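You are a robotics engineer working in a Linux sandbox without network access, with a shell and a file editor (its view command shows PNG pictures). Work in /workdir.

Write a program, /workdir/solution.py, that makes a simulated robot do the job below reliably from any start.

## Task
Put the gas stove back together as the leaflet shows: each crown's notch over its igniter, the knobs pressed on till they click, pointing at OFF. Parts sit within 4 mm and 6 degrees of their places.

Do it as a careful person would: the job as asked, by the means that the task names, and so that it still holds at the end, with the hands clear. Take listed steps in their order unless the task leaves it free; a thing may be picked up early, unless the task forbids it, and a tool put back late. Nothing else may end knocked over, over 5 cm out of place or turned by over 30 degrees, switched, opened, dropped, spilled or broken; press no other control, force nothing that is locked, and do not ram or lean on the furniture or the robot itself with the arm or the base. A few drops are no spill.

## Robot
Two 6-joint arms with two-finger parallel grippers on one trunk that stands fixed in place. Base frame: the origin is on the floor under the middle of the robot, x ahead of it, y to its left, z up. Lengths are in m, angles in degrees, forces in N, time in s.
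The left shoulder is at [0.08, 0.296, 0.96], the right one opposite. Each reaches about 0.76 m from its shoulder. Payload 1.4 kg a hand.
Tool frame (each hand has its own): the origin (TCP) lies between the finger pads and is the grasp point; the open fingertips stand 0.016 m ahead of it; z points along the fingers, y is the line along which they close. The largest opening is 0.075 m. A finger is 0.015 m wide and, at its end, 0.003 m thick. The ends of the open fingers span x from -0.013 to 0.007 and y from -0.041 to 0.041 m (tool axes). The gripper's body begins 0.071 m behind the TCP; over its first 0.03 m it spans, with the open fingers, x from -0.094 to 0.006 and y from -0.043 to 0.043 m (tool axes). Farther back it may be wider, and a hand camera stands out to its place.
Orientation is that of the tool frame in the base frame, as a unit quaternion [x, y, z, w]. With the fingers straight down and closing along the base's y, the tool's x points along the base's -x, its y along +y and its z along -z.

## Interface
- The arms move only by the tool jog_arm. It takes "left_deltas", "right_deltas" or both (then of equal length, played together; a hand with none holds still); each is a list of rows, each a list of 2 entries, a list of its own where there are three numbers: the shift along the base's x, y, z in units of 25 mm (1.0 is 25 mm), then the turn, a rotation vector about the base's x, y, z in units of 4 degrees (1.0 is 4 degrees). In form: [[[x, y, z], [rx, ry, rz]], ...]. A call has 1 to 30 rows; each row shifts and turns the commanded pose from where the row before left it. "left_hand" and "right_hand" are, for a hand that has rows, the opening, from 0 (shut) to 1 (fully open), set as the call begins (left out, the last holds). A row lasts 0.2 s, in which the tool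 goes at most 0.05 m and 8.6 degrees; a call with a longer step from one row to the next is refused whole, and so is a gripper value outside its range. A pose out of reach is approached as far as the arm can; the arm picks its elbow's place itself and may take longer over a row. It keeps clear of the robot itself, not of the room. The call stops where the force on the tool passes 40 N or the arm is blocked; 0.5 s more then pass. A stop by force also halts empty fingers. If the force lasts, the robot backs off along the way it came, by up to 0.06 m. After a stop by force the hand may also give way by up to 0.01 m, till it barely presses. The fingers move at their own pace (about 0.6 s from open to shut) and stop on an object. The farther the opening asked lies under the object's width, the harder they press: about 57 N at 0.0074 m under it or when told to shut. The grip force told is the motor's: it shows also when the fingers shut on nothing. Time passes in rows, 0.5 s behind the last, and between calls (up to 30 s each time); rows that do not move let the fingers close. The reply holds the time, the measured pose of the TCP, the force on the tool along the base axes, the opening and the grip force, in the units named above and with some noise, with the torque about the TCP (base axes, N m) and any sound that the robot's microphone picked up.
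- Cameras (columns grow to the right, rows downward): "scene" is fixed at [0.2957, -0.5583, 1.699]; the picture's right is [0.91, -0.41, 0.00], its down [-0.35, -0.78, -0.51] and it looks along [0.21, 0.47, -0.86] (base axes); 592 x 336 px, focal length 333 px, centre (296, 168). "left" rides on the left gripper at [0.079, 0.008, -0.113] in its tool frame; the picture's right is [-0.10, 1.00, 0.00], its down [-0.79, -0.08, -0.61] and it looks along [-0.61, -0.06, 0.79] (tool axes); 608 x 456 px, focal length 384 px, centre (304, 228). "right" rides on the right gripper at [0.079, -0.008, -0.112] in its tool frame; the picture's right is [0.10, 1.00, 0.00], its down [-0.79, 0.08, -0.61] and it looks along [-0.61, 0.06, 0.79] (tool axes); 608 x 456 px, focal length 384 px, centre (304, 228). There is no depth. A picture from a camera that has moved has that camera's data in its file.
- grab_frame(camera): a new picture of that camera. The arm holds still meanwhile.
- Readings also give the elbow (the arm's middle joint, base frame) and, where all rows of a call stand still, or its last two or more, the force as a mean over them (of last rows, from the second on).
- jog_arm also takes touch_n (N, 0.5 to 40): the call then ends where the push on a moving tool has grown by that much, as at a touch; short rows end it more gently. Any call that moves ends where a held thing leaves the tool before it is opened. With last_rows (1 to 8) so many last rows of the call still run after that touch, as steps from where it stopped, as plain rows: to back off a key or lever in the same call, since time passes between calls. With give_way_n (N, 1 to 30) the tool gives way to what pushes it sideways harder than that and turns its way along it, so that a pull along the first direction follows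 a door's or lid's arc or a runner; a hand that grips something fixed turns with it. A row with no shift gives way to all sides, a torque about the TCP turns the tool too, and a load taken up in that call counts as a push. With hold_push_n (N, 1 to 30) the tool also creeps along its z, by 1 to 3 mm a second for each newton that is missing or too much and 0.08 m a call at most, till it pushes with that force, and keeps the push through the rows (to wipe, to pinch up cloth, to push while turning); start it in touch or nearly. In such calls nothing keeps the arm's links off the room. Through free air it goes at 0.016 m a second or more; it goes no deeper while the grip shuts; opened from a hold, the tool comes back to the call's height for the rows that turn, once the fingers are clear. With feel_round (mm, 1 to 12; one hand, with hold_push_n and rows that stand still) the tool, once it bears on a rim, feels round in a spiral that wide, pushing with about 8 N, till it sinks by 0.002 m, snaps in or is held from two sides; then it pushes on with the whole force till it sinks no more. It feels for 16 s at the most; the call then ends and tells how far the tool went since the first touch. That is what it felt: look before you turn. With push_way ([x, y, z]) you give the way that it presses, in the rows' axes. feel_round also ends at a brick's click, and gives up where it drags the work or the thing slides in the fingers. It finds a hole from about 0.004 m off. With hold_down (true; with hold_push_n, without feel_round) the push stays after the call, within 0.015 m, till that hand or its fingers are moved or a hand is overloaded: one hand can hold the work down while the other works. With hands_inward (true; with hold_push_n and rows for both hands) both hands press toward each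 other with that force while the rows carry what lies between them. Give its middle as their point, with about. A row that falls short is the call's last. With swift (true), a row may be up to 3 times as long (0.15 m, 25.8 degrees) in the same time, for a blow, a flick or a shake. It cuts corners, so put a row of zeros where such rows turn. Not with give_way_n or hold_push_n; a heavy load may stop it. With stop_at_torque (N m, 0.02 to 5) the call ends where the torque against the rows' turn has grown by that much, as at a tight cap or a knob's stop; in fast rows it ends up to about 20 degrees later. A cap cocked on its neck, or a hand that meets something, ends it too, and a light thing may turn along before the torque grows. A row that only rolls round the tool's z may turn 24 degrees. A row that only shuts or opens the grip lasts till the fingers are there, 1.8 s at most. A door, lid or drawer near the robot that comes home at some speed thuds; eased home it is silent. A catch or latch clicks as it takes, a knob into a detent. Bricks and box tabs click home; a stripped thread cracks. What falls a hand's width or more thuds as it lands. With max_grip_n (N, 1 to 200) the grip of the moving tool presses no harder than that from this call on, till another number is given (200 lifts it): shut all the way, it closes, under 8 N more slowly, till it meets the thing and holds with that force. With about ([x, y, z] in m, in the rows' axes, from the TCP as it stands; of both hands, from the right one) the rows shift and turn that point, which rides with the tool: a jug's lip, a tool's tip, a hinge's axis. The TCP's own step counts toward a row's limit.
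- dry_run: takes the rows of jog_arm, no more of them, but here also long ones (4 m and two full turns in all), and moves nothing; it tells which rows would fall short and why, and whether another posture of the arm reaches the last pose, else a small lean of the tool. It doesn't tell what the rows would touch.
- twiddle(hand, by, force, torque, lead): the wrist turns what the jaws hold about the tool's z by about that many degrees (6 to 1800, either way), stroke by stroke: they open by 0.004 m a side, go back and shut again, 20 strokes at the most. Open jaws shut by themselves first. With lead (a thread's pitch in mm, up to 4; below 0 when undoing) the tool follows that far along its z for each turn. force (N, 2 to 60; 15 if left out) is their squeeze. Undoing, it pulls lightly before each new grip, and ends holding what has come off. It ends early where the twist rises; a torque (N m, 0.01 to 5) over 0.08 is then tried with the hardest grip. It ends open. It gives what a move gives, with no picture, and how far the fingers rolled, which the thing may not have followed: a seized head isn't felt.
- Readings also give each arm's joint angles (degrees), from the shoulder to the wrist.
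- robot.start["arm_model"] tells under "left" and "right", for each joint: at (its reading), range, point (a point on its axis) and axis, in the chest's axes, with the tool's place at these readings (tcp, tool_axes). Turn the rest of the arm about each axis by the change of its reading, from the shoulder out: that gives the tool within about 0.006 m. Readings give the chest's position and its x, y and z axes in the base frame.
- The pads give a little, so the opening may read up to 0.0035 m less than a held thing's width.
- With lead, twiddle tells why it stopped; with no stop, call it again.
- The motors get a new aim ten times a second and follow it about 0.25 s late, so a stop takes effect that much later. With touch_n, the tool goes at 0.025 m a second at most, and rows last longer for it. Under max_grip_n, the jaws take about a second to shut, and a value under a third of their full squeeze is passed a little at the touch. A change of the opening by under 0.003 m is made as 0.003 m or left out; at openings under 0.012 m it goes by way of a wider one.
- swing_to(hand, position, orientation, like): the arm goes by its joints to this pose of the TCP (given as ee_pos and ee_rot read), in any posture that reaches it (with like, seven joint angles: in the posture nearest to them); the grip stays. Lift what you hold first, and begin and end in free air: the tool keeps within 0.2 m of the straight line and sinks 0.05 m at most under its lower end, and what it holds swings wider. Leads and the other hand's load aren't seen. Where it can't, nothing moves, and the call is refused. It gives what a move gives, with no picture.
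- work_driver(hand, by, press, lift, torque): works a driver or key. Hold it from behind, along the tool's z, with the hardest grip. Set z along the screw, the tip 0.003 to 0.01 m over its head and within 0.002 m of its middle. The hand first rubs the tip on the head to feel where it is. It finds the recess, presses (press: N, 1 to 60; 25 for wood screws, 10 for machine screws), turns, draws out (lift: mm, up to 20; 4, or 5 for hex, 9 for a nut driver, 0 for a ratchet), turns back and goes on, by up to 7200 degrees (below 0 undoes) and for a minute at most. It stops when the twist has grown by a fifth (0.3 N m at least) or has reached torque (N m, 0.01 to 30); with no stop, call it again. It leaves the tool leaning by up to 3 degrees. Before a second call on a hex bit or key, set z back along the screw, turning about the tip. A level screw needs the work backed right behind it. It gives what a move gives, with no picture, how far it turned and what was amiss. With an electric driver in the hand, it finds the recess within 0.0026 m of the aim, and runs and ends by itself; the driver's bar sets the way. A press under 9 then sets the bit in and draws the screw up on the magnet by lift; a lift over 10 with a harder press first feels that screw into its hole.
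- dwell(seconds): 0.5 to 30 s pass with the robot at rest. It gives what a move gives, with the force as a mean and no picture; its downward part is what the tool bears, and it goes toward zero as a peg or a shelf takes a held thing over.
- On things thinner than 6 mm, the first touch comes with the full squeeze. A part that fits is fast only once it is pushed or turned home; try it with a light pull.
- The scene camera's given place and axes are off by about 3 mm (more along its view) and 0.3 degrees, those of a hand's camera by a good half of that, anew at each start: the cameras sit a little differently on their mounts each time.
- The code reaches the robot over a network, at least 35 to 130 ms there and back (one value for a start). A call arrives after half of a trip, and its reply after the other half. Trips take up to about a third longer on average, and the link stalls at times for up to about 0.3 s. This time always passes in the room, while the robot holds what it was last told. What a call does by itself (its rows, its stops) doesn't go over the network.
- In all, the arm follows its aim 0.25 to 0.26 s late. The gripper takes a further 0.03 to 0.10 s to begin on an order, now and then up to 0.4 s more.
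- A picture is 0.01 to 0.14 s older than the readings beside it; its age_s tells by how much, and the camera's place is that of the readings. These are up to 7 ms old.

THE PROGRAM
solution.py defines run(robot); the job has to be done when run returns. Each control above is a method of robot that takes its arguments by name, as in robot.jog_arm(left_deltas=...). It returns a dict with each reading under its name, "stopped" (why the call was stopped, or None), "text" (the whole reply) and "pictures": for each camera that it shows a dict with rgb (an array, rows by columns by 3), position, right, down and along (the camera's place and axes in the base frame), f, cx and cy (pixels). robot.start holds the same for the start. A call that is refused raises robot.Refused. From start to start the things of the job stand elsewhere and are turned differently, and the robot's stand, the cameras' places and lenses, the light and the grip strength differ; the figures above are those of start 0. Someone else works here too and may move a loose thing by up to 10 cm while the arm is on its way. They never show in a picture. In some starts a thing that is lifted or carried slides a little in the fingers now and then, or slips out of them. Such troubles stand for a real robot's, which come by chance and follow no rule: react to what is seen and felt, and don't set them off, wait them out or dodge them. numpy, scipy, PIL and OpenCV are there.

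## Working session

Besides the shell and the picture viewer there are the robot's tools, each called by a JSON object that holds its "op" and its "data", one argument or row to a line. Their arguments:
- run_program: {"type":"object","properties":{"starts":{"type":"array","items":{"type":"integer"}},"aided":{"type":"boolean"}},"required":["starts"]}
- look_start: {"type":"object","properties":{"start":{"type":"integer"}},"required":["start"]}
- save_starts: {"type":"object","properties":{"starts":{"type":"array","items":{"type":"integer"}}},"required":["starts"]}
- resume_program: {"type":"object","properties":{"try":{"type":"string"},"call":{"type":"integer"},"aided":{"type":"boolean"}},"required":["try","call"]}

Start 0 reads:
t: 0.0
left_ee_pos: [0.3145, 0.2391, 1.0102]
left_ee_rot: [-0.001, 1.0, 0.001, 0.001]
left_force: [0.3, -0.1, -0.5]
left_ft_torque: [0.03, 0.01, 0.04]
left_finger_gap: 0.075
left_grasp_force: 0.0
left_joint angles: [11.5, 7.4, 0.0, 89.9, 82.7, 90.1, 11.7]
left_elbow: [0.113, 0.289, 1.2219]
right_ee_pos: [0.2858, -0.4228, 0.9789]
right_ee_rot: [-0.001, 1.0, -0.005, -0.002]
right_force: [1.2, 0.4, 0.3]
right_ft_torque: [-0.01, 0.03, -0.04]
right_finger_gap: 0.075
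right_grasp_force: 0.0
right_joint angles: [-24.1, 5.2, 0.0, 99.4, 75.3, 90.6, -24.2]
right_elbow: [0.0999, -0.3182, 1.2231]
chest position: [0.0, -0.0001, 0.9599]
chest axes: [[1.0, 0.0, 0.0], [0.0, 1.0, 0.0], [0.0, 0.0, 1.0]]
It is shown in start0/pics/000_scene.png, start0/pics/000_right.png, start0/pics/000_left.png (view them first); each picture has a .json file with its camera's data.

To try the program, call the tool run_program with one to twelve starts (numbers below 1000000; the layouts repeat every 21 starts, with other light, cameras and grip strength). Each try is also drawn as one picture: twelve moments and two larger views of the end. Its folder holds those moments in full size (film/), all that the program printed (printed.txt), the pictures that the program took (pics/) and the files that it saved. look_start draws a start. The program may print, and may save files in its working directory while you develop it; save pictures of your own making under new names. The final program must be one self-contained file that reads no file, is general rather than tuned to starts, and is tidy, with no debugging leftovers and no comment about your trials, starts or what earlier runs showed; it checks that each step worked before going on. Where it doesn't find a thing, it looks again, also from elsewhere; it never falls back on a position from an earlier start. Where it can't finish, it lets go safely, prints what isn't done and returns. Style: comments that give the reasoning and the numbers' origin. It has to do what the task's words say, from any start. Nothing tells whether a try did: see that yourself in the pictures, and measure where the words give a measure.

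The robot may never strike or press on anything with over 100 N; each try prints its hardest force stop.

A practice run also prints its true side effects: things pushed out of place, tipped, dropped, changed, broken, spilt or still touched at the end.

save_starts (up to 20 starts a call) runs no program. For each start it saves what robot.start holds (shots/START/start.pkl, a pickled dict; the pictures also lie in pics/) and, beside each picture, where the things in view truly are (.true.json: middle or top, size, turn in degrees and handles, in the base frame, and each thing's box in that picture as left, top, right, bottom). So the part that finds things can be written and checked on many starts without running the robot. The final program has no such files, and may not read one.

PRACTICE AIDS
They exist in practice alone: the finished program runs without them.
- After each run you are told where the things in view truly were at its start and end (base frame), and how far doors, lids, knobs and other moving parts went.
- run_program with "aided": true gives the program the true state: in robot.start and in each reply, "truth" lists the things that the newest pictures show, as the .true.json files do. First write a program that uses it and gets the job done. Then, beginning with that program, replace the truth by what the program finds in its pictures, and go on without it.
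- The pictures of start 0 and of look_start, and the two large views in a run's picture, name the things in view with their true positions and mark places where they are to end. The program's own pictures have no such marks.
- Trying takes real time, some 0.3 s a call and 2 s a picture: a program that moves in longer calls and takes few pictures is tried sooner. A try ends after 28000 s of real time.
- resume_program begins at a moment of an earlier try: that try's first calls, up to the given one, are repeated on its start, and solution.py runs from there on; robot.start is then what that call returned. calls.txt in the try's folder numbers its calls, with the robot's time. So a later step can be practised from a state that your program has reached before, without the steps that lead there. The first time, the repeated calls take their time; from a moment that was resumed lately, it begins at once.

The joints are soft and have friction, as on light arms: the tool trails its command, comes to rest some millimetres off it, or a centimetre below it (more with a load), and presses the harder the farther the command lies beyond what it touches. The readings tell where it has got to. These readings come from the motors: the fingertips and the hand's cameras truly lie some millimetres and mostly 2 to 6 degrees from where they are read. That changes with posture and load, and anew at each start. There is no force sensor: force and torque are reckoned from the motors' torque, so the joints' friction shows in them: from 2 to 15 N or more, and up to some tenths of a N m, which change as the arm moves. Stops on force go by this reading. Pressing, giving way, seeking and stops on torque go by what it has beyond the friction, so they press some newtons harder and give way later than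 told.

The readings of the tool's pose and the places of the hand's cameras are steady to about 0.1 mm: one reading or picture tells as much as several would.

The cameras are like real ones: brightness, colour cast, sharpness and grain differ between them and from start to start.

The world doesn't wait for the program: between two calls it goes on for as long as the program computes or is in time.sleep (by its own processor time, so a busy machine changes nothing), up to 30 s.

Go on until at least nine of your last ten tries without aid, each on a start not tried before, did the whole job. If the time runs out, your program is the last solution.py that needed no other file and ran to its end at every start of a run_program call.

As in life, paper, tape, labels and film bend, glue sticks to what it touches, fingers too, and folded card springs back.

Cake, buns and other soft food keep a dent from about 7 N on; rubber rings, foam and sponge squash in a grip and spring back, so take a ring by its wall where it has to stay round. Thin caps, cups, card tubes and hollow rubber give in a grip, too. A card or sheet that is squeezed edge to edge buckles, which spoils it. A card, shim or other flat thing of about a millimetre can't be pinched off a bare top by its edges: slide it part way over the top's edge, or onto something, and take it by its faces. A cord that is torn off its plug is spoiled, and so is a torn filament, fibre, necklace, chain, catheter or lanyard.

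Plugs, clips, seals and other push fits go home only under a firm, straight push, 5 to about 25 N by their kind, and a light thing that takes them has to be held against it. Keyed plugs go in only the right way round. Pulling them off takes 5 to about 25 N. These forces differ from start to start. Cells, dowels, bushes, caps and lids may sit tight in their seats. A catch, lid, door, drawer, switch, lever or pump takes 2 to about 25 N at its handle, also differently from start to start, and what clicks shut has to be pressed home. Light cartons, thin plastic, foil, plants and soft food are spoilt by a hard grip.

```bash
cd /workdir; ls -laR . | head -50; cat start0/pics/*.json; nproc; free -g; python3 -V
```

```text
.:
total 16
drwxr-xr-x  4 agent agent 4096 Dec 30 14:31 .
drwxr-xr-x 22 root  root  4096 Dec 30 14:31 ..
drwxr-xr-x  2 agent agent 4096 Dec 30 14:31 pics
drwxr-xr-x  3 agent agent 4096 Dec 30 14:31 start0

./pics:
total 8
drwxr-xr-x 2 agent agent 4096 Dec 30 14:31 .
drwxr-xr-x 4 agent agent 4096 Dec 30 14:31 ..

./start0:
total 12
drwxr-xr-x 3 agent agent 4096 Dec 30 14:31 .
drwxr-xr-x 4 agent agent 4096 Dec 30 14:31 ..
drwxr-xr-x 2 agent agent 4096 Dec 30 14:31 pics

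./start0/pics:
total 996
drwxr-xr-x 2 agent agent   4096 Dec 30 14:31 .
drwxr-xr-x 3 agent agent   4096 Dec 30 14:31 ..
-rw-r--r-- 1 agent agent    199 Jan  1  1970 000_left.json
-rw-r--r-- 1 agent agent 339216 Jan  1  1970 000_left.png
-rw-r--r-- 1 agent agent    200 Jan  1  1970 000_right.json
-rw-r--r-- 1 agent agent 369064 Jan  1  1970 000_right.png
-rw-r--r-- 1 agent agent    197 Jan  1  1970 000_scene.json
-rw-r--r-- 1 agent agent 283231 Jan  1  1970 000_scene.png
{"position": [0.2355, 0.2463, 1.1227], "right": [0.0939, 0.9955, 0.0001], "down": [0.7869, -0.0743, 0.6126], "along": [0.6099, -0.0575, -0.7903], "f": 384.0, "cx": 304.0, "cy": 228.0, "age_s": 0.032}{"position": [0.2074, -0.4299, 1.0918], "right": [-0.1005, 0.9949, -0.0112], "down": [0.7894, 0.0865, 0.6077], "along": [0.6056, 0.0523, -0.7941], "f": 384.0, "cx": 304.0, "cy": 228.0, "age_s": 0.052}{"position": [0.2957, -0.5583, 1.699], "right": [0.9119, -0.4103, 0.0], "down": [-0.352, -0.7823, -0.5139], "along": [0.2109, 0.4687, -0.8578], "f": 333.4, "cx": 296.0, "cy": 168.0, "age_s": 0.051}2
               total        used        free      shared  buff/cache   available
Mem:               3           0           3           0           0           3
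Swap:              0           0           0
Python 3.13.15
```

View /workdir/start0/pics/000_scene.png

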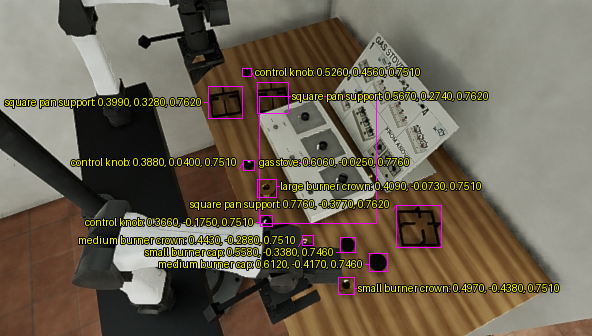

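View /workdir/start0/pics/000_right.png

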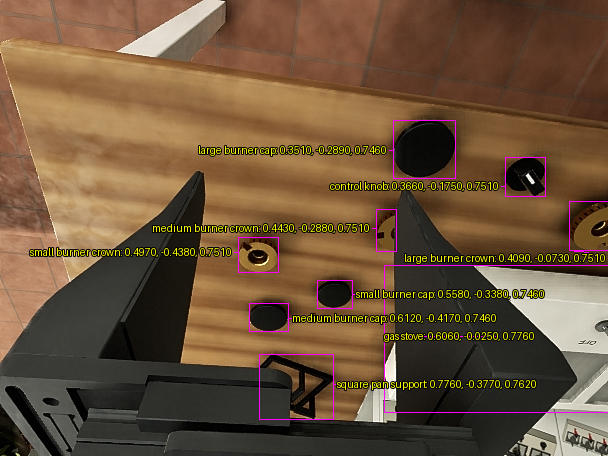

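View /workdir/start0/pics/000_left.png

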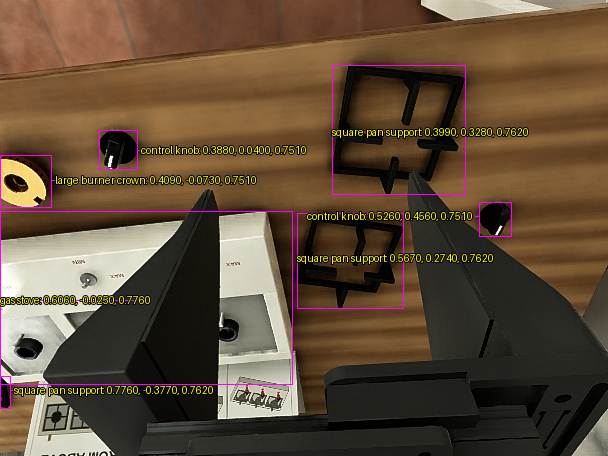

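{"op": "save_starts", "data": {
  "starts": [0,1,2,3,4,5,6,7,8,9,10,11,12,13,14,15,16,17,18,19]
}}

```text
shots/0: start.pkl, pics/000_scene.true.json, pics/000_right.true.json, pics/000_left.true.json
shots/1: start.pkl, pics/000_scene.true.json, pics/000_right.true.json, pics/000_left.true.json
shots/2: start.pkl, pics/000_scene.true.json, pics/000_right.true.json, pics/000_left.true.json
shots/3: start.pkl, pics/000_scene.true.json, pics/000_right.true.json, pics/000_left.true.json
shots/4: start.pkl, pics/000_scene.true.json, pics/000_right.true.json, pics/000_left.true.json
shots/5: start.pkl, pics/000_scene.true.json, pics/000_right.true.json, pics/000_left.true.json
shots/6: start.pkl, pics/000_scene.true.json, pics/000_right.true.json, pics/000_left.true.json
shots/7: start.pkl, pics/000_scene.true.json, pics/000_right.true.json, pics/000_left.true.json
shots/8: start.pkl, pics/000_scene.true.json, pics/000_right.true.json, pics/000_left.true.json
shots/9: start.pkl, pics/000_scene.true.json, pics/000_right.true.json, pics/000_left.true.json
shots/10: start.pkl, pics/000_scene.true.json, pics/000_right.true.json, pics/000_left.true.json
shots/11: start.pkl, pics/000_scene.true.json, pics/000_right.true.json, pics/000_left.true.json
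shots/12: start.pkl, pics/000_scene.true.json, pics/000_right.true.json, pics/000_left.true.json
shots/13: start.pkl, pics/000_scene.true.json, pics/000_right.true.json, pics/000_left.true.json
shots/14: start.pkl, pics/000_scene.true.json, pics/000_right.true.json, pics/000_left.true.json
shots/15: start.pkl, pics/000_scene.true.json, pics/000_right.true.json, pics/000_left.true.json
shots/16: start.pkl, pics/000_scene.true.json, pics/000_right.true.json, pics/000_left.true.json
shots/17: start.pkl, pics/000_scene.true.json, pics/000_right.true.json, pics/000_left.true.json
shots/18: start.pkl, pics/000_scene.true.json, pics/000_right.true.json, pics/000_left.true.json
shots/19: start.pkl, pics/000_scene.true.json, pics/000_right.true.json, pics/000_left.true.json
```

{"op": "look_start", "data": {
  "start": 1
}}

```text
t: 0.0
left_ee_pos: [0.3061, 0.1307, 0.9829]
left_ee_rot: [0.001, 1.0, -0.002, -0.002]
left_force: [0.3, -0.1, 0.5]
left_ft_torque: [0.01, 0.03, -0.02]
left_finger_gap: 0.0751
left_grasp_force: 0.0
left_joint angles: [30.1, 14.0, 0.0, 88.2, 77.9, 89.7, 30.0]
left_elbow: [0.133, 0.258, 1.2162]
right_ee_pos: [0.2751, -0.4444, 1.01]
right_ee_rot: [0.0, 1.0, -0.007, 0.001]
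right_force: [-0.6, -0.6, 0.6]
right_ft_torque: [-0.04, 0.0, -0.02]
right_finger_gap: 0.0751
right_grasp_force: 0.1
right_joint angles: [-28.8, 5.2, 0.0, 92.3, 82.0, 90.6, -28.7]
right_elbow: [0.099, -0.321, 1.223]
chest position: [-0.0001, -0.0002, 0.9601]
chest axes: [[1.0, 0.0, 0.0], [0.0, 1.0, 0.0], [0.0, 0.0, 1.0]]
pictures: runs/002_start1/pics/000_scene.png, runs/002_start1/pics/000_right.png, runs/002_start1/pics/000_left.png
```

```bash
cd /workdir; ls shots/0 shots/0/pics runs/*; cat shots/0/pics/000_scene.true.json; echo; python3 -c "
import pickle
d=pickle.load(open('shots/0/start.pkl','rb'))
for k,v in d.items():
    if k=='pictures':
        for c,p in v.items(): print(c,{a:(b.shape if a=='rgb' else b) for a,b in p.items()})
    else: print(k,repr(v))
"; pip list 2>/dev/null
```

```text
runs/002_start1:
pics

shots/0:
pics
start.pkl

shots/0/pics:
000_left.json
000_left.png
000_left.true.json
000_right.json
000_right.png
000_right.true.json
000_scene.json
000_scene.png
000_scene.true.json
{"time_s": 0.0, "things": [{"name": "gas stove", "centre": [0.606, -0.025, 0.776], "size": [0.42, 0.245, 0.073], "yaw": -89.0, "tilt": 0, "foot_top_z": [0.74, 0.813], "box": [259, 96, 376, 223]}, {"name": "large burner crown", "centre": [0.409, -0.073, 0.751], "size": [0.057, 0.057, 0.022], "yaw": 120.0, "tilt": 0, "foot_top_z": [0.74, 0.762], "box": [257, 179, 276, 197]}, {"name": "large burner cap", "centre": [0.351, -0.289, 0.746], "size": [0.058, 0.058, 0.013], "yaw": -155.0, "tilt": 0, "foot_top_z": [0.74, 0.753]}, {"name": "square pan support", "centre": [0.567, 0.274, 0.762], "size": [0.112, 0.112, 0.044], "yaw": -107.0, "tilt": 0, "foot_top_z": [0.74, 0.784], "box": [257, 82, 288, 113]}, {"name": "small burner crown", "centre": [0.497, -0.438, 0.751], "size": [0.043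, 0.043, 0.022], "yaw": -48.0, "tilt": 0, "foot_top_z": [0.74, 0.762], "box": [338, 277, 354, 294]}, {"name": "small burner cap", "centre": [0.558, -0.338, 0.746], "size": [0.044, 0.044, 0.013], "yaw": -106.0, "tilt": 0, "foot_top_z": [0.74, 0.753], "box": [340, 237, 355, 252]}, {"name": "square pan support", "centre": [0.399, 0.328, 0.762], "size": [0.112, 0.112, 0.044], "yaw": 168.0, "tilt": 0, "foot_top_z": [0.74, 0.784], "box": [208, 86, 242, 118]}, {"name": "medium burner crown", "centre": [0.443, -0.288, 0.751], "size": [0.05, 0.05, 0.022], "yaw": 15.0, "tilt": 0, "foot_top_z": [0.74, 0.762], "box": [302, 235, 313, 245]}, {"name": "medium burner cap", "centre": [0.612, -0.417, 0.746], "size": [0.051, 0.051, 0.013], "yaw": 108.0, "tilt": 0, "foot_top_z": [0.74, 0.753], "box": [369, 253, 387, 271]}, {"name": "square pan support", "centre": [0.776, -0.377, 0.762], "size": [0.112, 0.112, 0.044], "yaw": 156.0, "tilt": 0, "foot_top_z": [0.74, 0.784], "box": [396, 205, 441, 247]}, {"name": "control knob", "centre": [0.388, 0.04, 0.751], "size": [0.036, 0.036, 0.022], "yaw": -122.0, "tilt": 0, "foot_top_z": [0.74, 0.762], "box": [243, 160, 254, 170]}, {"name": "control knob", "centre": [0.366, -0.175, 0.751], "size": [0.036, 0.036, 0.022], "yaw": 142.0, "tilt": 0, "foot_top_z": [0.74, 0.762], "box": [260, 215, 272, 226]}, {"name": "control knob", "centre": [0.526, 0.456, 0.751], "size": [0.036, 0.036, 0.022], "yaw": -103.0, "tilt": 0, "foot_top_z": [0.74, 0.762], "box": [242, 68, 251, 76]}]}
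stopped None
text 't: 0.0\nleft_ee_pos: [0.3145, 0.2391, 1.0102]\nleft_ee_rot: [-0.001, 1.0, 0.001, 0.001]\nleft_force: [0.3, -0.1, -0.5]\nleft_ft_torque: [0.03, 0.01, 0.04]\nleft_finger_gap: 0.075\nleft_grasp_force: 0.0\nleft_joint angles: [11.5, 7.4, 0.0, 89.9, 82.7, 90.1, 11.7]\nleft_elbow: [0.113, 0.289, 1.2219]\nright_ee_pos: [0.2858, -0.4228, 0.9789]\nright_ee_rot: [-0.001, 1.0, -0.005, -0.002]\nright_force: [1.2, 0.4, 0.3]\nright_ft_torque: [-0.01, 0.03, -0.04]\nright_finger_gap: 0.075\nright_grasp_force: 0.0\nright_joint angles: [-24.1, 5.2, 0.0, 99.4, 75.3, 90.6, -24.2]\nright_elbow: [0.0999, -0.3182, 1.2231]\nchest position: [0.0, -0.0001, 0.9599]\nchest axes: [[1.0, 0.0, 0.0], [0.0, 1.0, 0.0], [0.0, 0.0, 1.0]]'
t 0.0
left_ee_pos [0.3145, 0.2391, 1.0102]
left_ee_rot [-0.001, 1.0, 0.001, 0.001]
left_force [0.3, -0.1, -0.5]
left_ft_torque [0.03, 0.01, 0.04]
left_finger_gap 0.075
left_grasp_force 0.0
left_joint angles [11.5, 7.4, 0.0, 89.9, 82.7, 90.1, 11.7]
left_elbow [0.113, 0.289, 1.2219]
right_ee_pos [0.2858, -0.4228, 0.9789]
right_ee_rot [-0.001, 1.0, -0.005, -0.002]
right_force [1.2, 0.4, 0.3]
right_ft_torque [-0.01, 0.03, -0.04]
right_finger_gap 0.075
right_grasp_force 0.0
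right_joint angles [-24.1, 5.2, 0.0, 99.4, 75.3, 90.6, -24.2]
right_elbow [0.0999, -0.3182, 1.2231]
chest position [0.0, -0.0001, 0.9599]
chest axes [[1.0, 0.0, 0.0], [0.0, 1.0, 0.0], [0.0, 0.0, 1.0]]
scene {'position': array([ 0.2957, -0.5583,  1.699 ]), 'right': array([ 0.9119, -0.4103,  0.    ]), 'down': array([-0.352 , -0.7823, -0.5139]), 'along': array([ 0.2109,  0.4687, -0.8578]), 'f': 333.4, 'cx': 296.0, 'cy': 168.0, 'age_s': 0.051, 'rgb': (336, 592, 3)}
right {'position': array([ 0.2074, -0.4299,  1.0918]), 'right': array([-0.1005,  0.9949, -0.0112]), 'down': array([0.7894, 0.0865, 0.6077]), 'along': array([ 0.6056,  0.0523, -0.7941]), 'f': 384.0, 'cx': 304.0, 'cy': 228.0, 'age_s': 0.052, 'rgb': (456, 608, 3)}
left {'position': array([0.2355, 0.2463, 1.1227]), 'right': array([9.390e-02, 9.955e-01, 1.000e-04]), 'down': array([ 0.7869, -0.0743,  0.6126]), 'along': array([ 0.6099, -0.0575, -0.7903]), 'f': 384.0, 'cx': 304.0, 'cy': 228.0, 'age_s': 0.032, 'rgb': (456, 608, 3)}
arm_model {'left': {'at': [11.53, 7.36, 0.0, 89.88, 82.71, 90.07, 11.65], 'range': [[-148.0, 173.0], [-88.0, 118.0], [0.0, 0.0], [2.0, 175.0], [-88.0, 88.0], [2.0, 178.0], [-118.0, 118.0]], 'point': [[0.06, 0.3, -0.0409], [0.0796, 0.296, 0.0], [0.0796, 0.296, 0.0], [0.1127, 0.2892, 0.2618], [0.3583, 0.2391, 0.2905], [0.397, 0.2312, 0.2165], [0.3584, 0.2392, 0.1812]], 'axis': [[0.0, 0.0, -1.0], [0.1999, 0.9798, 0.0], [0.0, 0.0, 0.0], [0.1999, 0.9798, 0.0], [0.1999, 0.9798, 0.0], [0.9798, -0.1999, 0.0009], [-0.0012, -0.001, 1.0]], 'slides': [False, False, False, False, False, False, False], 'tcp': [0.3145, 0.2392, 0.0501], 'tool_axes': [[-1.0, -0.0021, -0.0012], [-0.0021, 1.0, 0.001], [0.0012, 0.001, -1.0]]}, 'right': {'at': [-24.12, 5.2, 0.0, 99.42, 75.34, 90.65, -24.2], 'range': [[-148.0, 173.0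], [-88.0, 118.0], [0.0, 0.0], [2.0, 175.0], [-88.0, 88.0], [2.0, 178.0], [-118.0, 118.0]], 'point': [[0.06, -0.3, -0.0409], [0.0783, -0.3081, 0.0], [0.0783, -0.3081, 0.0], [0.1001, -0.3179, 0.2629], [0.3303, -0.421, 0.2591], [0.3664, -0.4372, 0.1851], [0.3302, -0.4214, 0.1498]], 'axis': [[0.0, 0.0, 1.0], [0.4086, 0.9127, 0.0], [0.0, 0.0, 0.0], [0.4086, 0.9127, 0.0], [0.4086, 0.9127, 0.0], [-0.9127, 0.4086, -0.0007], [-0.004, -0.0106, -0.9999]], 'slides': [False, False, False, False, False, False, False], 'tcp': [0.2857, -0.4229, 0.019], 'tool_axes': [[-1.0, -0.0013, 0.004], [-0.0014, 0.9999, -0.0106], [-0.004, -0.0106, -0.9999]]}}
```

{"op": "save_starts", "data": {
  "starts": [20]
}}

```text
shots/20: start.pkl, pics/000_scene.true.json, pics/000_right.true.json, pics/000_left.true.json
```

View /workdir/runs/002_start1/pics/000_scene.png

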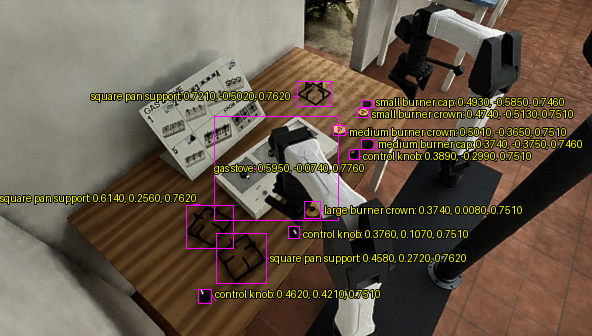

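```bash
cd /workdir; mkdir -p dev; cat > dev/ov.py <<'E'
import json,pickle,numpy as np,cv2
ims=[]
for s in range(21):
    d=pickle.load(open(f'shots/{s}/start.pkl','rb'))
    T={}
    th=[]
    for c in ['scene','left','right']:
        for t in json.load(open(f'shots/{s}/pics/000_{c}.true.json'))['things']:
            if not any(t['centre']==u['centre'] for u in th): th.append(t)
    p=d['pictures']['scene']
    print('---',s,len(th),'scene',p['position'],p['f'],p['rgb'].shape,'L',d['pictures']['left']['f'],d['pictures']['left']['rgb'].shape,d['left_ee_pos'],d['right_ee_pos'],d['chest position'])
    for t in sorted(th,key=lambda t:t['name']):
        print('   ',t['name'],t['centre'],t['size'],t['yaw'],t['tilt'],t['foot_top_z'],{k:v for k,v in t.items() if k not in('name','centre','size','yaw','tilt','foot_top_z','box')} or '')
    im=p['rgb'].copy(); cv2.putText(im,str(s),(5,25),0,0.9,(255,255,0),2); ims.append(cv2.resize(im,(592,336)))
for k in range(0,21,9):
    g=ims[k:k+9]
    while len(g)%3: g.append(np.zeros_like(g[0]))
    cv2.imwrite(f'dev/ov{k}.png',np.vstack([np.hstack(g[i:i+3]) for i in range(0,len(g),3)])[:,:,::-1])
E
python3 dev/ov.py > dev/ov.txt; grep -A15 -E '^--- (1|2|3|4) ' dev/ov.txt; grep -E '^---|stove' dev/ov.txt
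```

```text
--- 1 13 scene [0.0994 0.4549 1.6883] 310.1 (336, 592, 3) L 384.0 (456, 608, 3) [0.3061, 0.1307, 0.9829] [0.2751, -0.4444, 1.01] [-0.0001, -0.0002, 0.9601]
    control knob [0.376, 0.107, 0.751] [0.036, 0.036, 0.022] 69.0 0 [0.74, 0.762] 
    control knob [0.389, -0.299, 0.751] [0.036, 0.036, 0.022] -24.0 0 [0.74, 0.762] 
    control knob [0.462, 0.421, 0.751] [0.036, 0.036, 0.022] -111.0 0 [0.74, 0.762] 
    gas stove [0.595, -0.074, 0.776] [0.42, 0.245, 0.073] -98.0 0 [0.74, 0.813] 
    large burner cap [0.392, -0.161, 0.746] [0.058, 0.058, 0.013] -66.0 0 [0.74, 0.753] 
    large burner crown [0.374, 0.008, 0.751] [0.057, 0.057, 0.022] 139.0 0 [0.74, 0.762] 
    medium burner cap [0.374, -0.375, 0.746] [0.051, 0.051, 0.013] 63.0 0 [0.74, 0.753] 
    medium burner crown [0.501, -0.365, 0.751] [0.05, 0.05, 0.022] -7.0 0 [0.74, 0.762] 
    small burner cap [0.493, -0.585, 0.746] [0.044, 0.044, 0.013] -156.0 0 [0.74, 0.753] 
    small burner crown [0.474, -0.513, 0.751] [0.043, 0.043, 0.022] 88.0 0 [0.74, 0.762] 
    square pan support [0.614, 0.256, 0.762] [0.112, 0.112, 0.044] 9.0 0 [0.74, 0.784] 
    square pan support [0.458, 0.272, 0.762] [0.112, 0.112, 0.044] -15.0 0 [0.74, 0.784] 
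    square pan support [0.721, -0.502, 0.762] [0.112, 0.112, 0.044] -5.0 0 [0.74, 0.784] 
--- 2 13 scene [0.0696 0.0931 2.1556] 461.6 (336, 592, 3) L 384.0 (456, 608, 3) [0.2884, 0.1694, 0.983] [0.3175, -0.1004, 0.9823] [-0.0002, 0.0001, 0.9601]
    control knob [0.373, 0.148, 0.751] [0.036, 0.036, 0.022] 1.0 0 [0.74, 0.762] 
    control knob [0.343, -0.25, 0.751] [0.036, 0.036, 0.022] -37.0 0 [0.74, 0.762] 
    control knob [0.371, 0.4, 0.751] [0.036, 0.036, 0.022] 177.0 0 [0.74, 0.762] 
    gas stove [0.596, -0.022, 0.776] [0.42, 0.245, 0.073] -89.0 0 [0.74, 0.813] 
    large burner cap [0.401, -0.026, 0.746] [0.058, 0.058, 0.013] -59.0 0 [0.74, 0.753] 
    large burner crown [0.394, 0.072, 0.751] [0.057, 0.057, 0.022] 72.0 0 [0.74, 0.762] 
    medium burner cap [0.404, -0.111, 0.746] [0.051, 0.051, 0.013] -83.0 0 [0.74, 0.753] 
    medium burner crown [0.566, -0.304, 0.751] [0.05, 0.05, 0.022] -17.0 0 [0.74, 0.762] 
    small burner cap [0.499, -0.444, 0.746] [0.044, 0.044, 0.013] -16.0 0 [0.74, 0.753] 
    small burner crown [0.479, -0.345, 0.751] [0.043, 0.043, 0.022] 75.0 0 [0.74, 0.762] 
    square pan support [0.63, 0.325, 0.762] [0.112, 0.112, 0.044] -161.0 0 [0.74, 0.784] 
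    square pan support [0.466, 0.286, 0.762] [0.112, 0.112, 0.044] -82.0 0 [0.74, 0.784] 
    square pan support [0.647, -0.421, 0.762] [0.112, 0.112, 0.044] 4.0 0 [0.74, 0.784] 
--- 3 13 scene [-0.641  -1.6085  2.0268] 461.6 (336, 592, 3) L 384.0 (456, 608, 3) [0.3062, 0.248, 1.0199] [0.2947, -0.4117, 0.9817] [-0.0, 0.0, 0.9599]
    control knob [0.519, 0.248, 0.751] [0.036, 0.036, 0.022] 106.0 0 [0.74, 0.762] 
    control knob [0.395, -0.183, 0.751] [0.036, 0.036, 0.022] -129.0 0 [0.74, 0.762] 
    control knob [0.506, 0.481, 0.751] [0.036, 0.036, 0.022] -94.0 0 [0.74, 0.762] 
    gas stove [0.601, -0.025, 0.776] [0.42, 0.245, 0.073] -82.0 0 [0.74, 0.813] 
    large burner cap [0.412, -0.299, 0.746] [0.058, 0.058, 0.013] -86.0 0 [0.74, 0.753] 
    large burner crown [0.377, 0.067, 0.751] [0.057, 0.057, 0.022] 117.0 0 [0.74, 0.762] 
    medium burner cap [0.382, -0.101, 0.746] [0.051, 0.051, 0.013] 126.0 0 [0.74, 0.753] 
    medium burner crown [0.539, -0.296, 0.751] [0.05, 0.05, 0.022] 103.0 0 [0.74, 0.762] 
    small burner cap [0.41, -0.479, 0.746] [0.044, 0.044, 0.013] -121.0 0 [0.74, 0.753] 
    small burner crown [0.55, -0.386, 0.751] [0.043, 0.043, 0.022] -104.0 0 [0.74, 0.762] 
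    square pan support [0.617, 0.403, 0.762] [0.112, 0.112, 0.044] -67.0 0 [0.74, 0.784] 
    square pan support [0.449, 0.368, 0.762] [0.112, 0.112, 0.044] 120.0 0 [0.74, 0.784] 
    square pan support [0.685, -0.39, 0.762] [0.112, 0.112, 0.044] 134.0 0 [0.74, 0.784] 
--- 4 13 scene [0.252  0.4698 1.7383] 345.4 (336, 592, 3) L 384.0 (456, 608, 3) [0.2869, 0.1713, 1.0235] [0.2801, -0.4341, 0.9794] [0.0001, 0.0001, 0.96]
    control knob [0.353, 0.233, 0.751] [0.036, 0.036, 0.022] -172.0 0 [0.74, 0.762] 
    control knob [0.365, -0.174, 0.751] [0.036, 0.036, 0.022] -113.0 0 [0.74, 0.762] 
    control knob [0.454, 0.368, 0.751] [0.036, 0.036, 0.022] 97.0 0 [0.74, 0.762] 
    gas stove [0.594, -0.049, 0.776] [0.42, 0.245, 0.073] -91.0 0 [0.74, 0.813] 
    large burner cap [0.376, -0.017, 0.746] [0.058, 0.058, 0.013] 147.0 0 [0.74, 0.753] 
    large burner crown [0.402, 0.119, 0.751] [0.057, 0.057, 0.022] -134.0 0 [0.74, 0.762] 
    medium burner cap [0.381, -0.334, 0.746] [0.051, 0.051, 0.013] 105.0 0 [0.74, 0.753] 
    medium burner crown [0.482, -0.316, 0.751] [0.05, 0.05, 0.022] -5.0 0 [0.74, 0.762] 
    small burner cap [0.454, -0.504, 0.746] [0.044, 0.044, 0.013] 176.0 0 [0.74, 0.753] 
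    small burner crown [0.471, -0.407, 0.751] [0.043, 0.043, 0.022] -84.0 0 [0.74, 0.762] 
    square pan support [0.663, 0.315, 0.762] [0.112, 0.112, 0.044] 141.0 0 [0.74, 0.784] 
    square pan support [0.458, 0.249, 0.762] [0.112, 0.112, 0.044] 165.0 0 [0.74, 0.784] 
    square pan support [0.646, -0.386, 0.762] [0.112, 0.112, 0.044] 162.0 0 [0.74, 0.784] 
--- 5 13 scene [0.1523 0.4535 1.7323] 324.8 (336, 592, 3) L 384.0 (456, 608, 3) [0.2859, 0.1681, 1.0097] [0.2858, -0.4227, 0.9802] [0.0001, 0.0001, 0.9603]
    control knob [0.372, 0.252, 0.751] [0.036, 0.036, 0.022] 157.0 0 [0.74, 0.762] 
--- 0 13 scene [ 0.2957 -0.5583  1.699 ] 333.4 (336, 592, 3) L 384.0 (456, 608, 3) [0.3145, 0.2391, 1.0102] [0.2858, -0.4228, 0.9789] [0.0, -0.0001, 0.9599]
    gas stove [0.606, -0.025, 0.776] [0.42, 0.245, 0.073] -89.0 0 [0.74, 0.813] 
--- 1 13 scene [0.0994 0.4549 1.6883] 310.1 (336, 592, 3) L 384.0 (456, 608, 3) [0.3061, 0.1307, 0.9829] [0.2751, -0.4444, 1.01] [-0.0001, -0.0002, 0.9601]
    gas stove [0.595, -0.074, 0.776] [0.42, 0.245, 0.073] -98.0 0 [0.74, 0.813] 
--- 2 13 scene [0.0696 0.0931 2.1556] 461.6 (336, 592, 3) L 384.0 (456, 608, 3) [0.2884, 0.1694, 0.983] [0.3175, -0.1004, 0.9823] [-0.0002, 0.0001, 0.9601]
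    gas stove [0.596, -0.022, 0.776] [0.42, 0.245, 0.073] -89.0 0 [0.74, 0.813] 
--- 3 13 scene [-0.641  -1.6085  2.0268] 461.6 (336, 592, 3) L 384.0 (456, 608, 3) [0.3062, 0.248, 1.0199] [0.2947, -0.4117, 0.9817] [-0.0, 0.0, 0.9599]
    gas stove [0.601, -0.025, 0.776] [0.42, 0.245, 0.073] -82.0 0 [0.74, 0.813] 
--- 4 13 scene [0.252  0.4698 1.7383] 345.4 (336, 592, 3) L 384.0 (456, 608, 3) [0.2869, 0.1713, 1.0235] [0.2801, -0.4341, 0.9794] [0.0001, 0.0001, 0.96]
    gas stove [0.594, -0.049, 0.776] [0.42, 0.245, 0.073] -91.0 0 [0.74, 0.813] 
--- 5 13 scene [0.1523 0.4535 1.7323] 324.8 (336, 592, 3) L 384.0 (456, 608, 3) [0.2859, 0.1681, 1.0097] [0.2858, -0.4227, 0.9802] [0.0001, 0.0001, 0.9603]
    gas stove [0.603, -0.031, 0.776] [0.42, 0.245, 0.073] -91.0 0 [0.74, 0.813] 
--- 6 13 scene [-0.0347  0.4897  1.6428] 339.8 (336, 592, 3) L 384.0 (456, 608, 3) [0.2935, 0.2615, 0.9824] [0.2923, -0.4131, 0.981] [0.0001, -0.0, 0.96]
    gas stove [0.598, -0.004, 0.776] [0.42, 0.245, 0.073] -92.0 0 [0.74, 0.813] 
--- 7 13 scene [-0.4102 -0.9517  2.0537] 461.6 (336, 592, 3) L 384.0 (456, 608, 3) [0.306, 0.2467, 0.9823] [0.2903, -0.4186, 0.9794] [-0.0001, 0.0001, 0.9597]
    gas stove [0.599, 0.003, 0.776] [0.42, 0.245, 0.073] -90.0 0 [0.74, 0.813] 
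--- 8 13 scene [ 0.1795 -0.5624  1.7328] 337.7 (336, 592, 3) L 384.0 (456, 608, 3) [0.2974, 0.1495, 1.0282] [0.2721, -0.4489, 0.9785] [-0.0001, -0.0, 0.96]
    gas stove [0.656, -0.064, 0.776] [0.42, 0.245, 0.073] -90.0 0 [0.74, 0.813] 
--- 9 13 scene [ 0.3869 -0.6862  1.5792] 319.8 (336, 592, 3) L 384.0 (456, 608, 3) [0.3234, 0.2254, 0.9819] [0.2856, -0.4238, 1.0041] [0.0001, -0.0001, 0.96]
    gas stove [0.612, -0.006, 0.776] [0.42, 0.245, 0.073] -96.0 0 [0.74, 0.813] 
--- 10 13 scene [ 0.3183 -0.5801  1.721 ] 304.2 (336, 592, 3) L 384.0 (456, 608, 3) [0.3024, 0.1395, 1.0203] [0.2781, -0.443, 0.9808] [-0.0001, -0.0001, 0.9597]
    gas stove [0.665, -0.059, 0.776] [0.42, 0.245, 0.073] -86.0 0 [0.74, 0.813] 
--- 11 13 scene [0.3179 0.1763 1.9047] 303.2 (336, 592, 3) L 384.0 (456, 608, 3) [0.293, 0.1608, 0.9831] [0.2863, -0.4266, 0.9804] [-0.0001, 0.0001, 0.96]
    gas stove [0.613, -0.013, 0.776] [0.42, 0.245, 0.073] -91.0 0 [0.74, 0.813] 
--- 12 13 scene [-0.0054 -1.2632  2.0628] 461.6 (336, 592, 3) L 384.0 (456, 608, 3) [0.3162, 0.1079, 0.9829] [0.3093, -0.1245, 0.9824] [-0.0001, 0.0002, 0.96]
    gas stove [0.588, -0.12, 0.776] [0.42, 0.245, 0.073] -90.0 0 [0.74, 0.813] 
--- 13 13 scene [-0.5107 -1.6843  2.0558] 461.6 (336, 592, 3) L 384.0 (456, 608, 3) [0.2941, 0.154, 0.9832] [0.3146, -0.1099, 0.9834] [-0.0, -0.0001, 0.9602]
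    gas stove [0.603, -0.017, 0.776] [0.42, 0.245, 0.073] -95.0 0 [0.74, 0.813] 
--- 14 13 scene [ 0.2447 -0.8682  1.4735] 379.5 (336, 592, 3) L 384.0 (456, 608, 3) [0.2962, 0.1562, 1.0211] [0.3031, -0.1436, 0.9841] [-0.0, 0.0001, 0.9601]
    gas stove [0.598, -0.095, 0.776] [0.42, 0.245, 0.073] -96.0 0 [0.74, 0.813] 
--- 15 13 scene [0.1618 0.5121 1.6971] 339.1 (336, 592, 3) L 384.0 (456, 608, 3) [0.3156, 0.2366, 1.009] [0.286, -0.4278, 1.0132] [-0.0, -0.0002, 0.9599]
    gas stove [0.618, -0.025, 0.776] [0.42, 0.245, 0.073] -92.0 0 [0.74, 0.813] 
--- 16 13 scene [-0.3609 -1.0533  2.0019] 461.6 (336, 592, 3) L 384.0 (456, 608, 3) [0.3319, 0.2129, 0.9824] [0.2865, -0.4256, 0.9793] [0.0001, -0.0001, 0.96]
    gas stove [0.618, 0.0, 0.776] [0.42, 0.245, 0.073] -89.0 0 [0.74, 0.813] 
--- 17 13 scene [0.1105 0.11   2.1668] 461.6 (336, 592, 3) L 384.0 (456, 608, 3) [0.2963, 0.1521, 1.0192] [0.2811, -0.4345, 0.9802] [0.0002, 0.0001, 0.9601]
    gas stove [0.575, -0.066, 0.776] [0.42, 0.245, 0.073] -92.0 0 [0.74, 0.813] 
--- 18 13 scene [ 0.1027 -0.8033  1.9237] 461.6 (336, 592, 3) L 384.0 (456, 608, 3) [0.2967, 0.1507, 1.011] [0.2802, -0.4367, 1.0182] [0.0001, -0.0, 0.9599]
    gas stove [0.57, -0.047, 0.776] [0.42, 0.245, 0.073] -92.0 0 [0.74, 0.813] 
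--- 19 13 scene [-0.4872 -0.8267  1.3072] 461.6 (336, 592, 3) L 384.0 (456, 608, 3) [0.2801, 0.1807, 1.0232] [0.2893, -0.4206, 0.9811] [0.0001, -0.0, 0.96]
    gas stove [0.61, -0.031, 0.776] [0.42, 0.245, 0.073] -84.0 0 [0.74, 0.813] 
--- 20 13 scene [-0.1258 -0.5833  1.9552] 461.6 (336, 592, 3) L 384.0 (456, 608, 3) [0.3166, 0.1073, 0.9828] [0.2979, -0.1485, 0.9824] [-0.0002, 0.0001, 0.96]
    gas stove [0.581, -0.124, 0.776] [0.42, 0.245, 0.073] -90.0 0 [0.74, 0.813] 
```

View /workdir/dev/ov0.png

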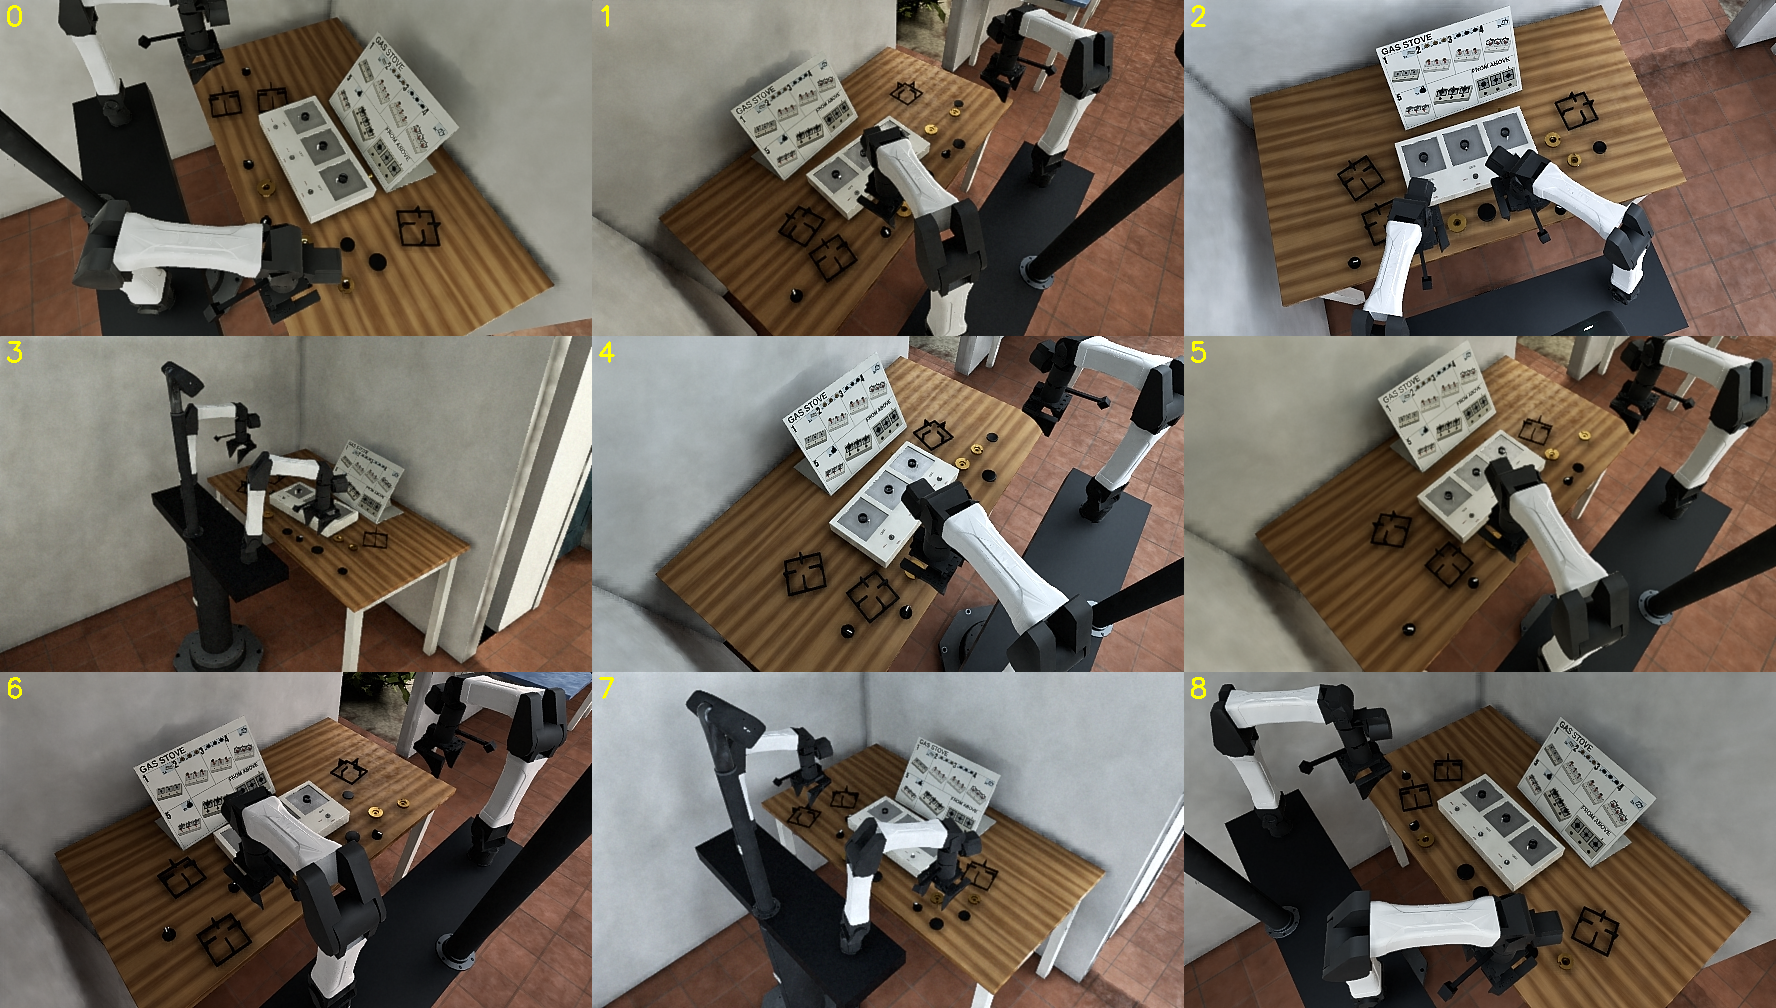

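```bash
cd /workdir; cat > dev/lay.py <<'E'
import json,pickle,numpy as np,cv2
img=np.full((3*420,7*300*1,3),255,np.uint8)
rows={}
for s in range(21):
    th=[]
    for c in ['scene','left','right']:
        for t in json.load(open(f'shots/{s}/pics/000_{c}.true.json'))['things']:
            if not any(t['centre']==u['centre'] for u in th): th.append(t)
    for t in th: rows.setdefault(t['name'],[]).append(t['centre'][:2]+[s,t['yaw']]+t['size']+t['foot_top_z'])
for k,v in rows.items():
    v=np.array(v); print(k,len(v),v.min(0),v.max(0))
img=np.full((7*260,3*560,3),255,np.uint8)
for s in range(21):
    ox,oy=(s%3)*560+280,(s//3)*260+250
    P=lambda x,y:(int(ox-y*400),int(oy-(x-0.27)*400))
    cv2.putText(img,str(s),(ox-270,oy-220),0,0.7,(0,0,0),2)
    cv2.rectangle(img,(ox-280,oy-250),(ox+280,oy+10),(200,200,200))
    for k,v in rows.items():
        for r in v:
            if r[2]!=s: continue
            x,y,_,yaw,a,b=r[:6]
            if 'stove' in k or 'support' in k:
                c,sn=np.cos(np.radians(yaw)),np.sin(np.radians(yaw))
                pts=[P(x+c*i*a/2-sn*j*b/2,y+sn*i*a/2+c*j*b/2) for i,j in[(1,1),(1,-1),(-1,-1),(-1,1)]]
                cv2.polylines(img,[np.array(pts)],True,(0,0,0))
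            else:
                col=(0,160,220) if 'crown' in k else (0,0,0) if 'cap' in k else (255,0,0)
                cv2.circle(img,P(x,y),int(a*200),col,1)
                if 'knob' not in k: cv2.putText(img,k[0].upper(),(P(x,y)[0]-4,P(x,y)[1]+4),0,0.4,col,1)
cv2.imwrite('dev/lay.png',img)
E
python3 dev/lay.py
```

```text
gas stove 21 [ 5.70e-01 -1.24e-01  0.00e+00 -9.80e+01  4.20e-01  2.45e-01  7.30e-02
  7.40e-01  8.13e-01] [ 6.65e-01  3.00e-03  2.00e+01 -8.20e+01  4.20e-01  2.45e-01  7.30e-02
  7.40e-01  8.13e-01]
large burner crown 21 [ 3.03e-01 -7.30e-02  0.00e+00 -1.34e+02  5.70e-02  5.70e-02  2.20e-02
  7.40e-01  7.62e-01] [4.67e-01 1.19e-01 2.00e+01 1.61e+02 5.70e-02 5.70e-02 2.20e-02 7.40e-01
 7.62e-01]
large burner cap 21 [ 3.42e-01 -2.99e-01  0.00e+00 -1.76e+02  5.80e-02  5.80e-02  1.30e-02
  7.40e-01  7.53e-01] [4.66e-01 2.83e-01 2.00e+01 1.47e+02 5.80e-02 5.80e-02 1.30e-02 7.40e-01
 7.53e-01]
square pan support 63 [ 3.88e-01 -5.17e-01  0.00e+00 -1.77e+02  1.12e-01  1.12e-01  4.40e-02
  7.40e-01  7.84e-01] [7.76e-01 4.50e-01 2.00e+01 1.68e+02 1.12e-01 1.12e-01 4.40e-02 7.40e-01
 7.84e-01]
small burner crown 21 [ 3.91e-01 -5.25e-01  0.00e+00 -1.62e+02  4.30e-02  4.30e-02  2.20e-02
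  7.40e-01  7.62e-01] [ 5.50e-01 -3.45e-01  2.00e+01  1.78e+02  4.30e-02  4.30e-02  2.20e-02
  7.40e-01  7.62e-01]
small burner cap 21 [ 3.41e-01 -5.85e-01  0.00e+00 -1.75e+02  4.40e-02  4.40e-02  1.30e-02
  7.40e-01  7.53e-01] [ 5.65e-01 -2.52e-01  2.00e+01  1.77e+02  4.40e-02  4.40e-02  1.30e-02
  7.40e-01  7.53e-01]
medium burner crown 21 [ 3.26e-01 -4.23e-01  0.00e+00 -1.08e+02  5.00e-02  5.00e-02  2.20e-02
  7.40e-01  7.62e-01] [ 5.66e-01 -2.68e-01  2.00e+01  1.13e+02  5.00e-02  5.00e-02  2.20e-02
  7.40e-01  7.62e-01]
medium burner cap 21 [ 3.64e-01 -4.37e-01  0.00e+00 -1.15e+02  5.10e-02  5.10e-02  1.30e-02
  7.40e-01  7.53e-01] [ 6.12e-01 -8.30e-02  2.00e+01  1.77e+02  5.10e-02  5.10e-02  1.30e-02
  7.40e-01  7.53e-01]
control knob 63 [ 2.74e-01 -4.00e-01  0.00e+00 -1.74e+02  3.60e-02  3.60e-02  2.20e-02
  7.40e-01  7.62e-01] [5.73e-01 4.81e-01 2.00e+01 1.77e+02 3.60e-02 3.60e-02 2.20e-02 7.40e-01
 7.62e-01]
```

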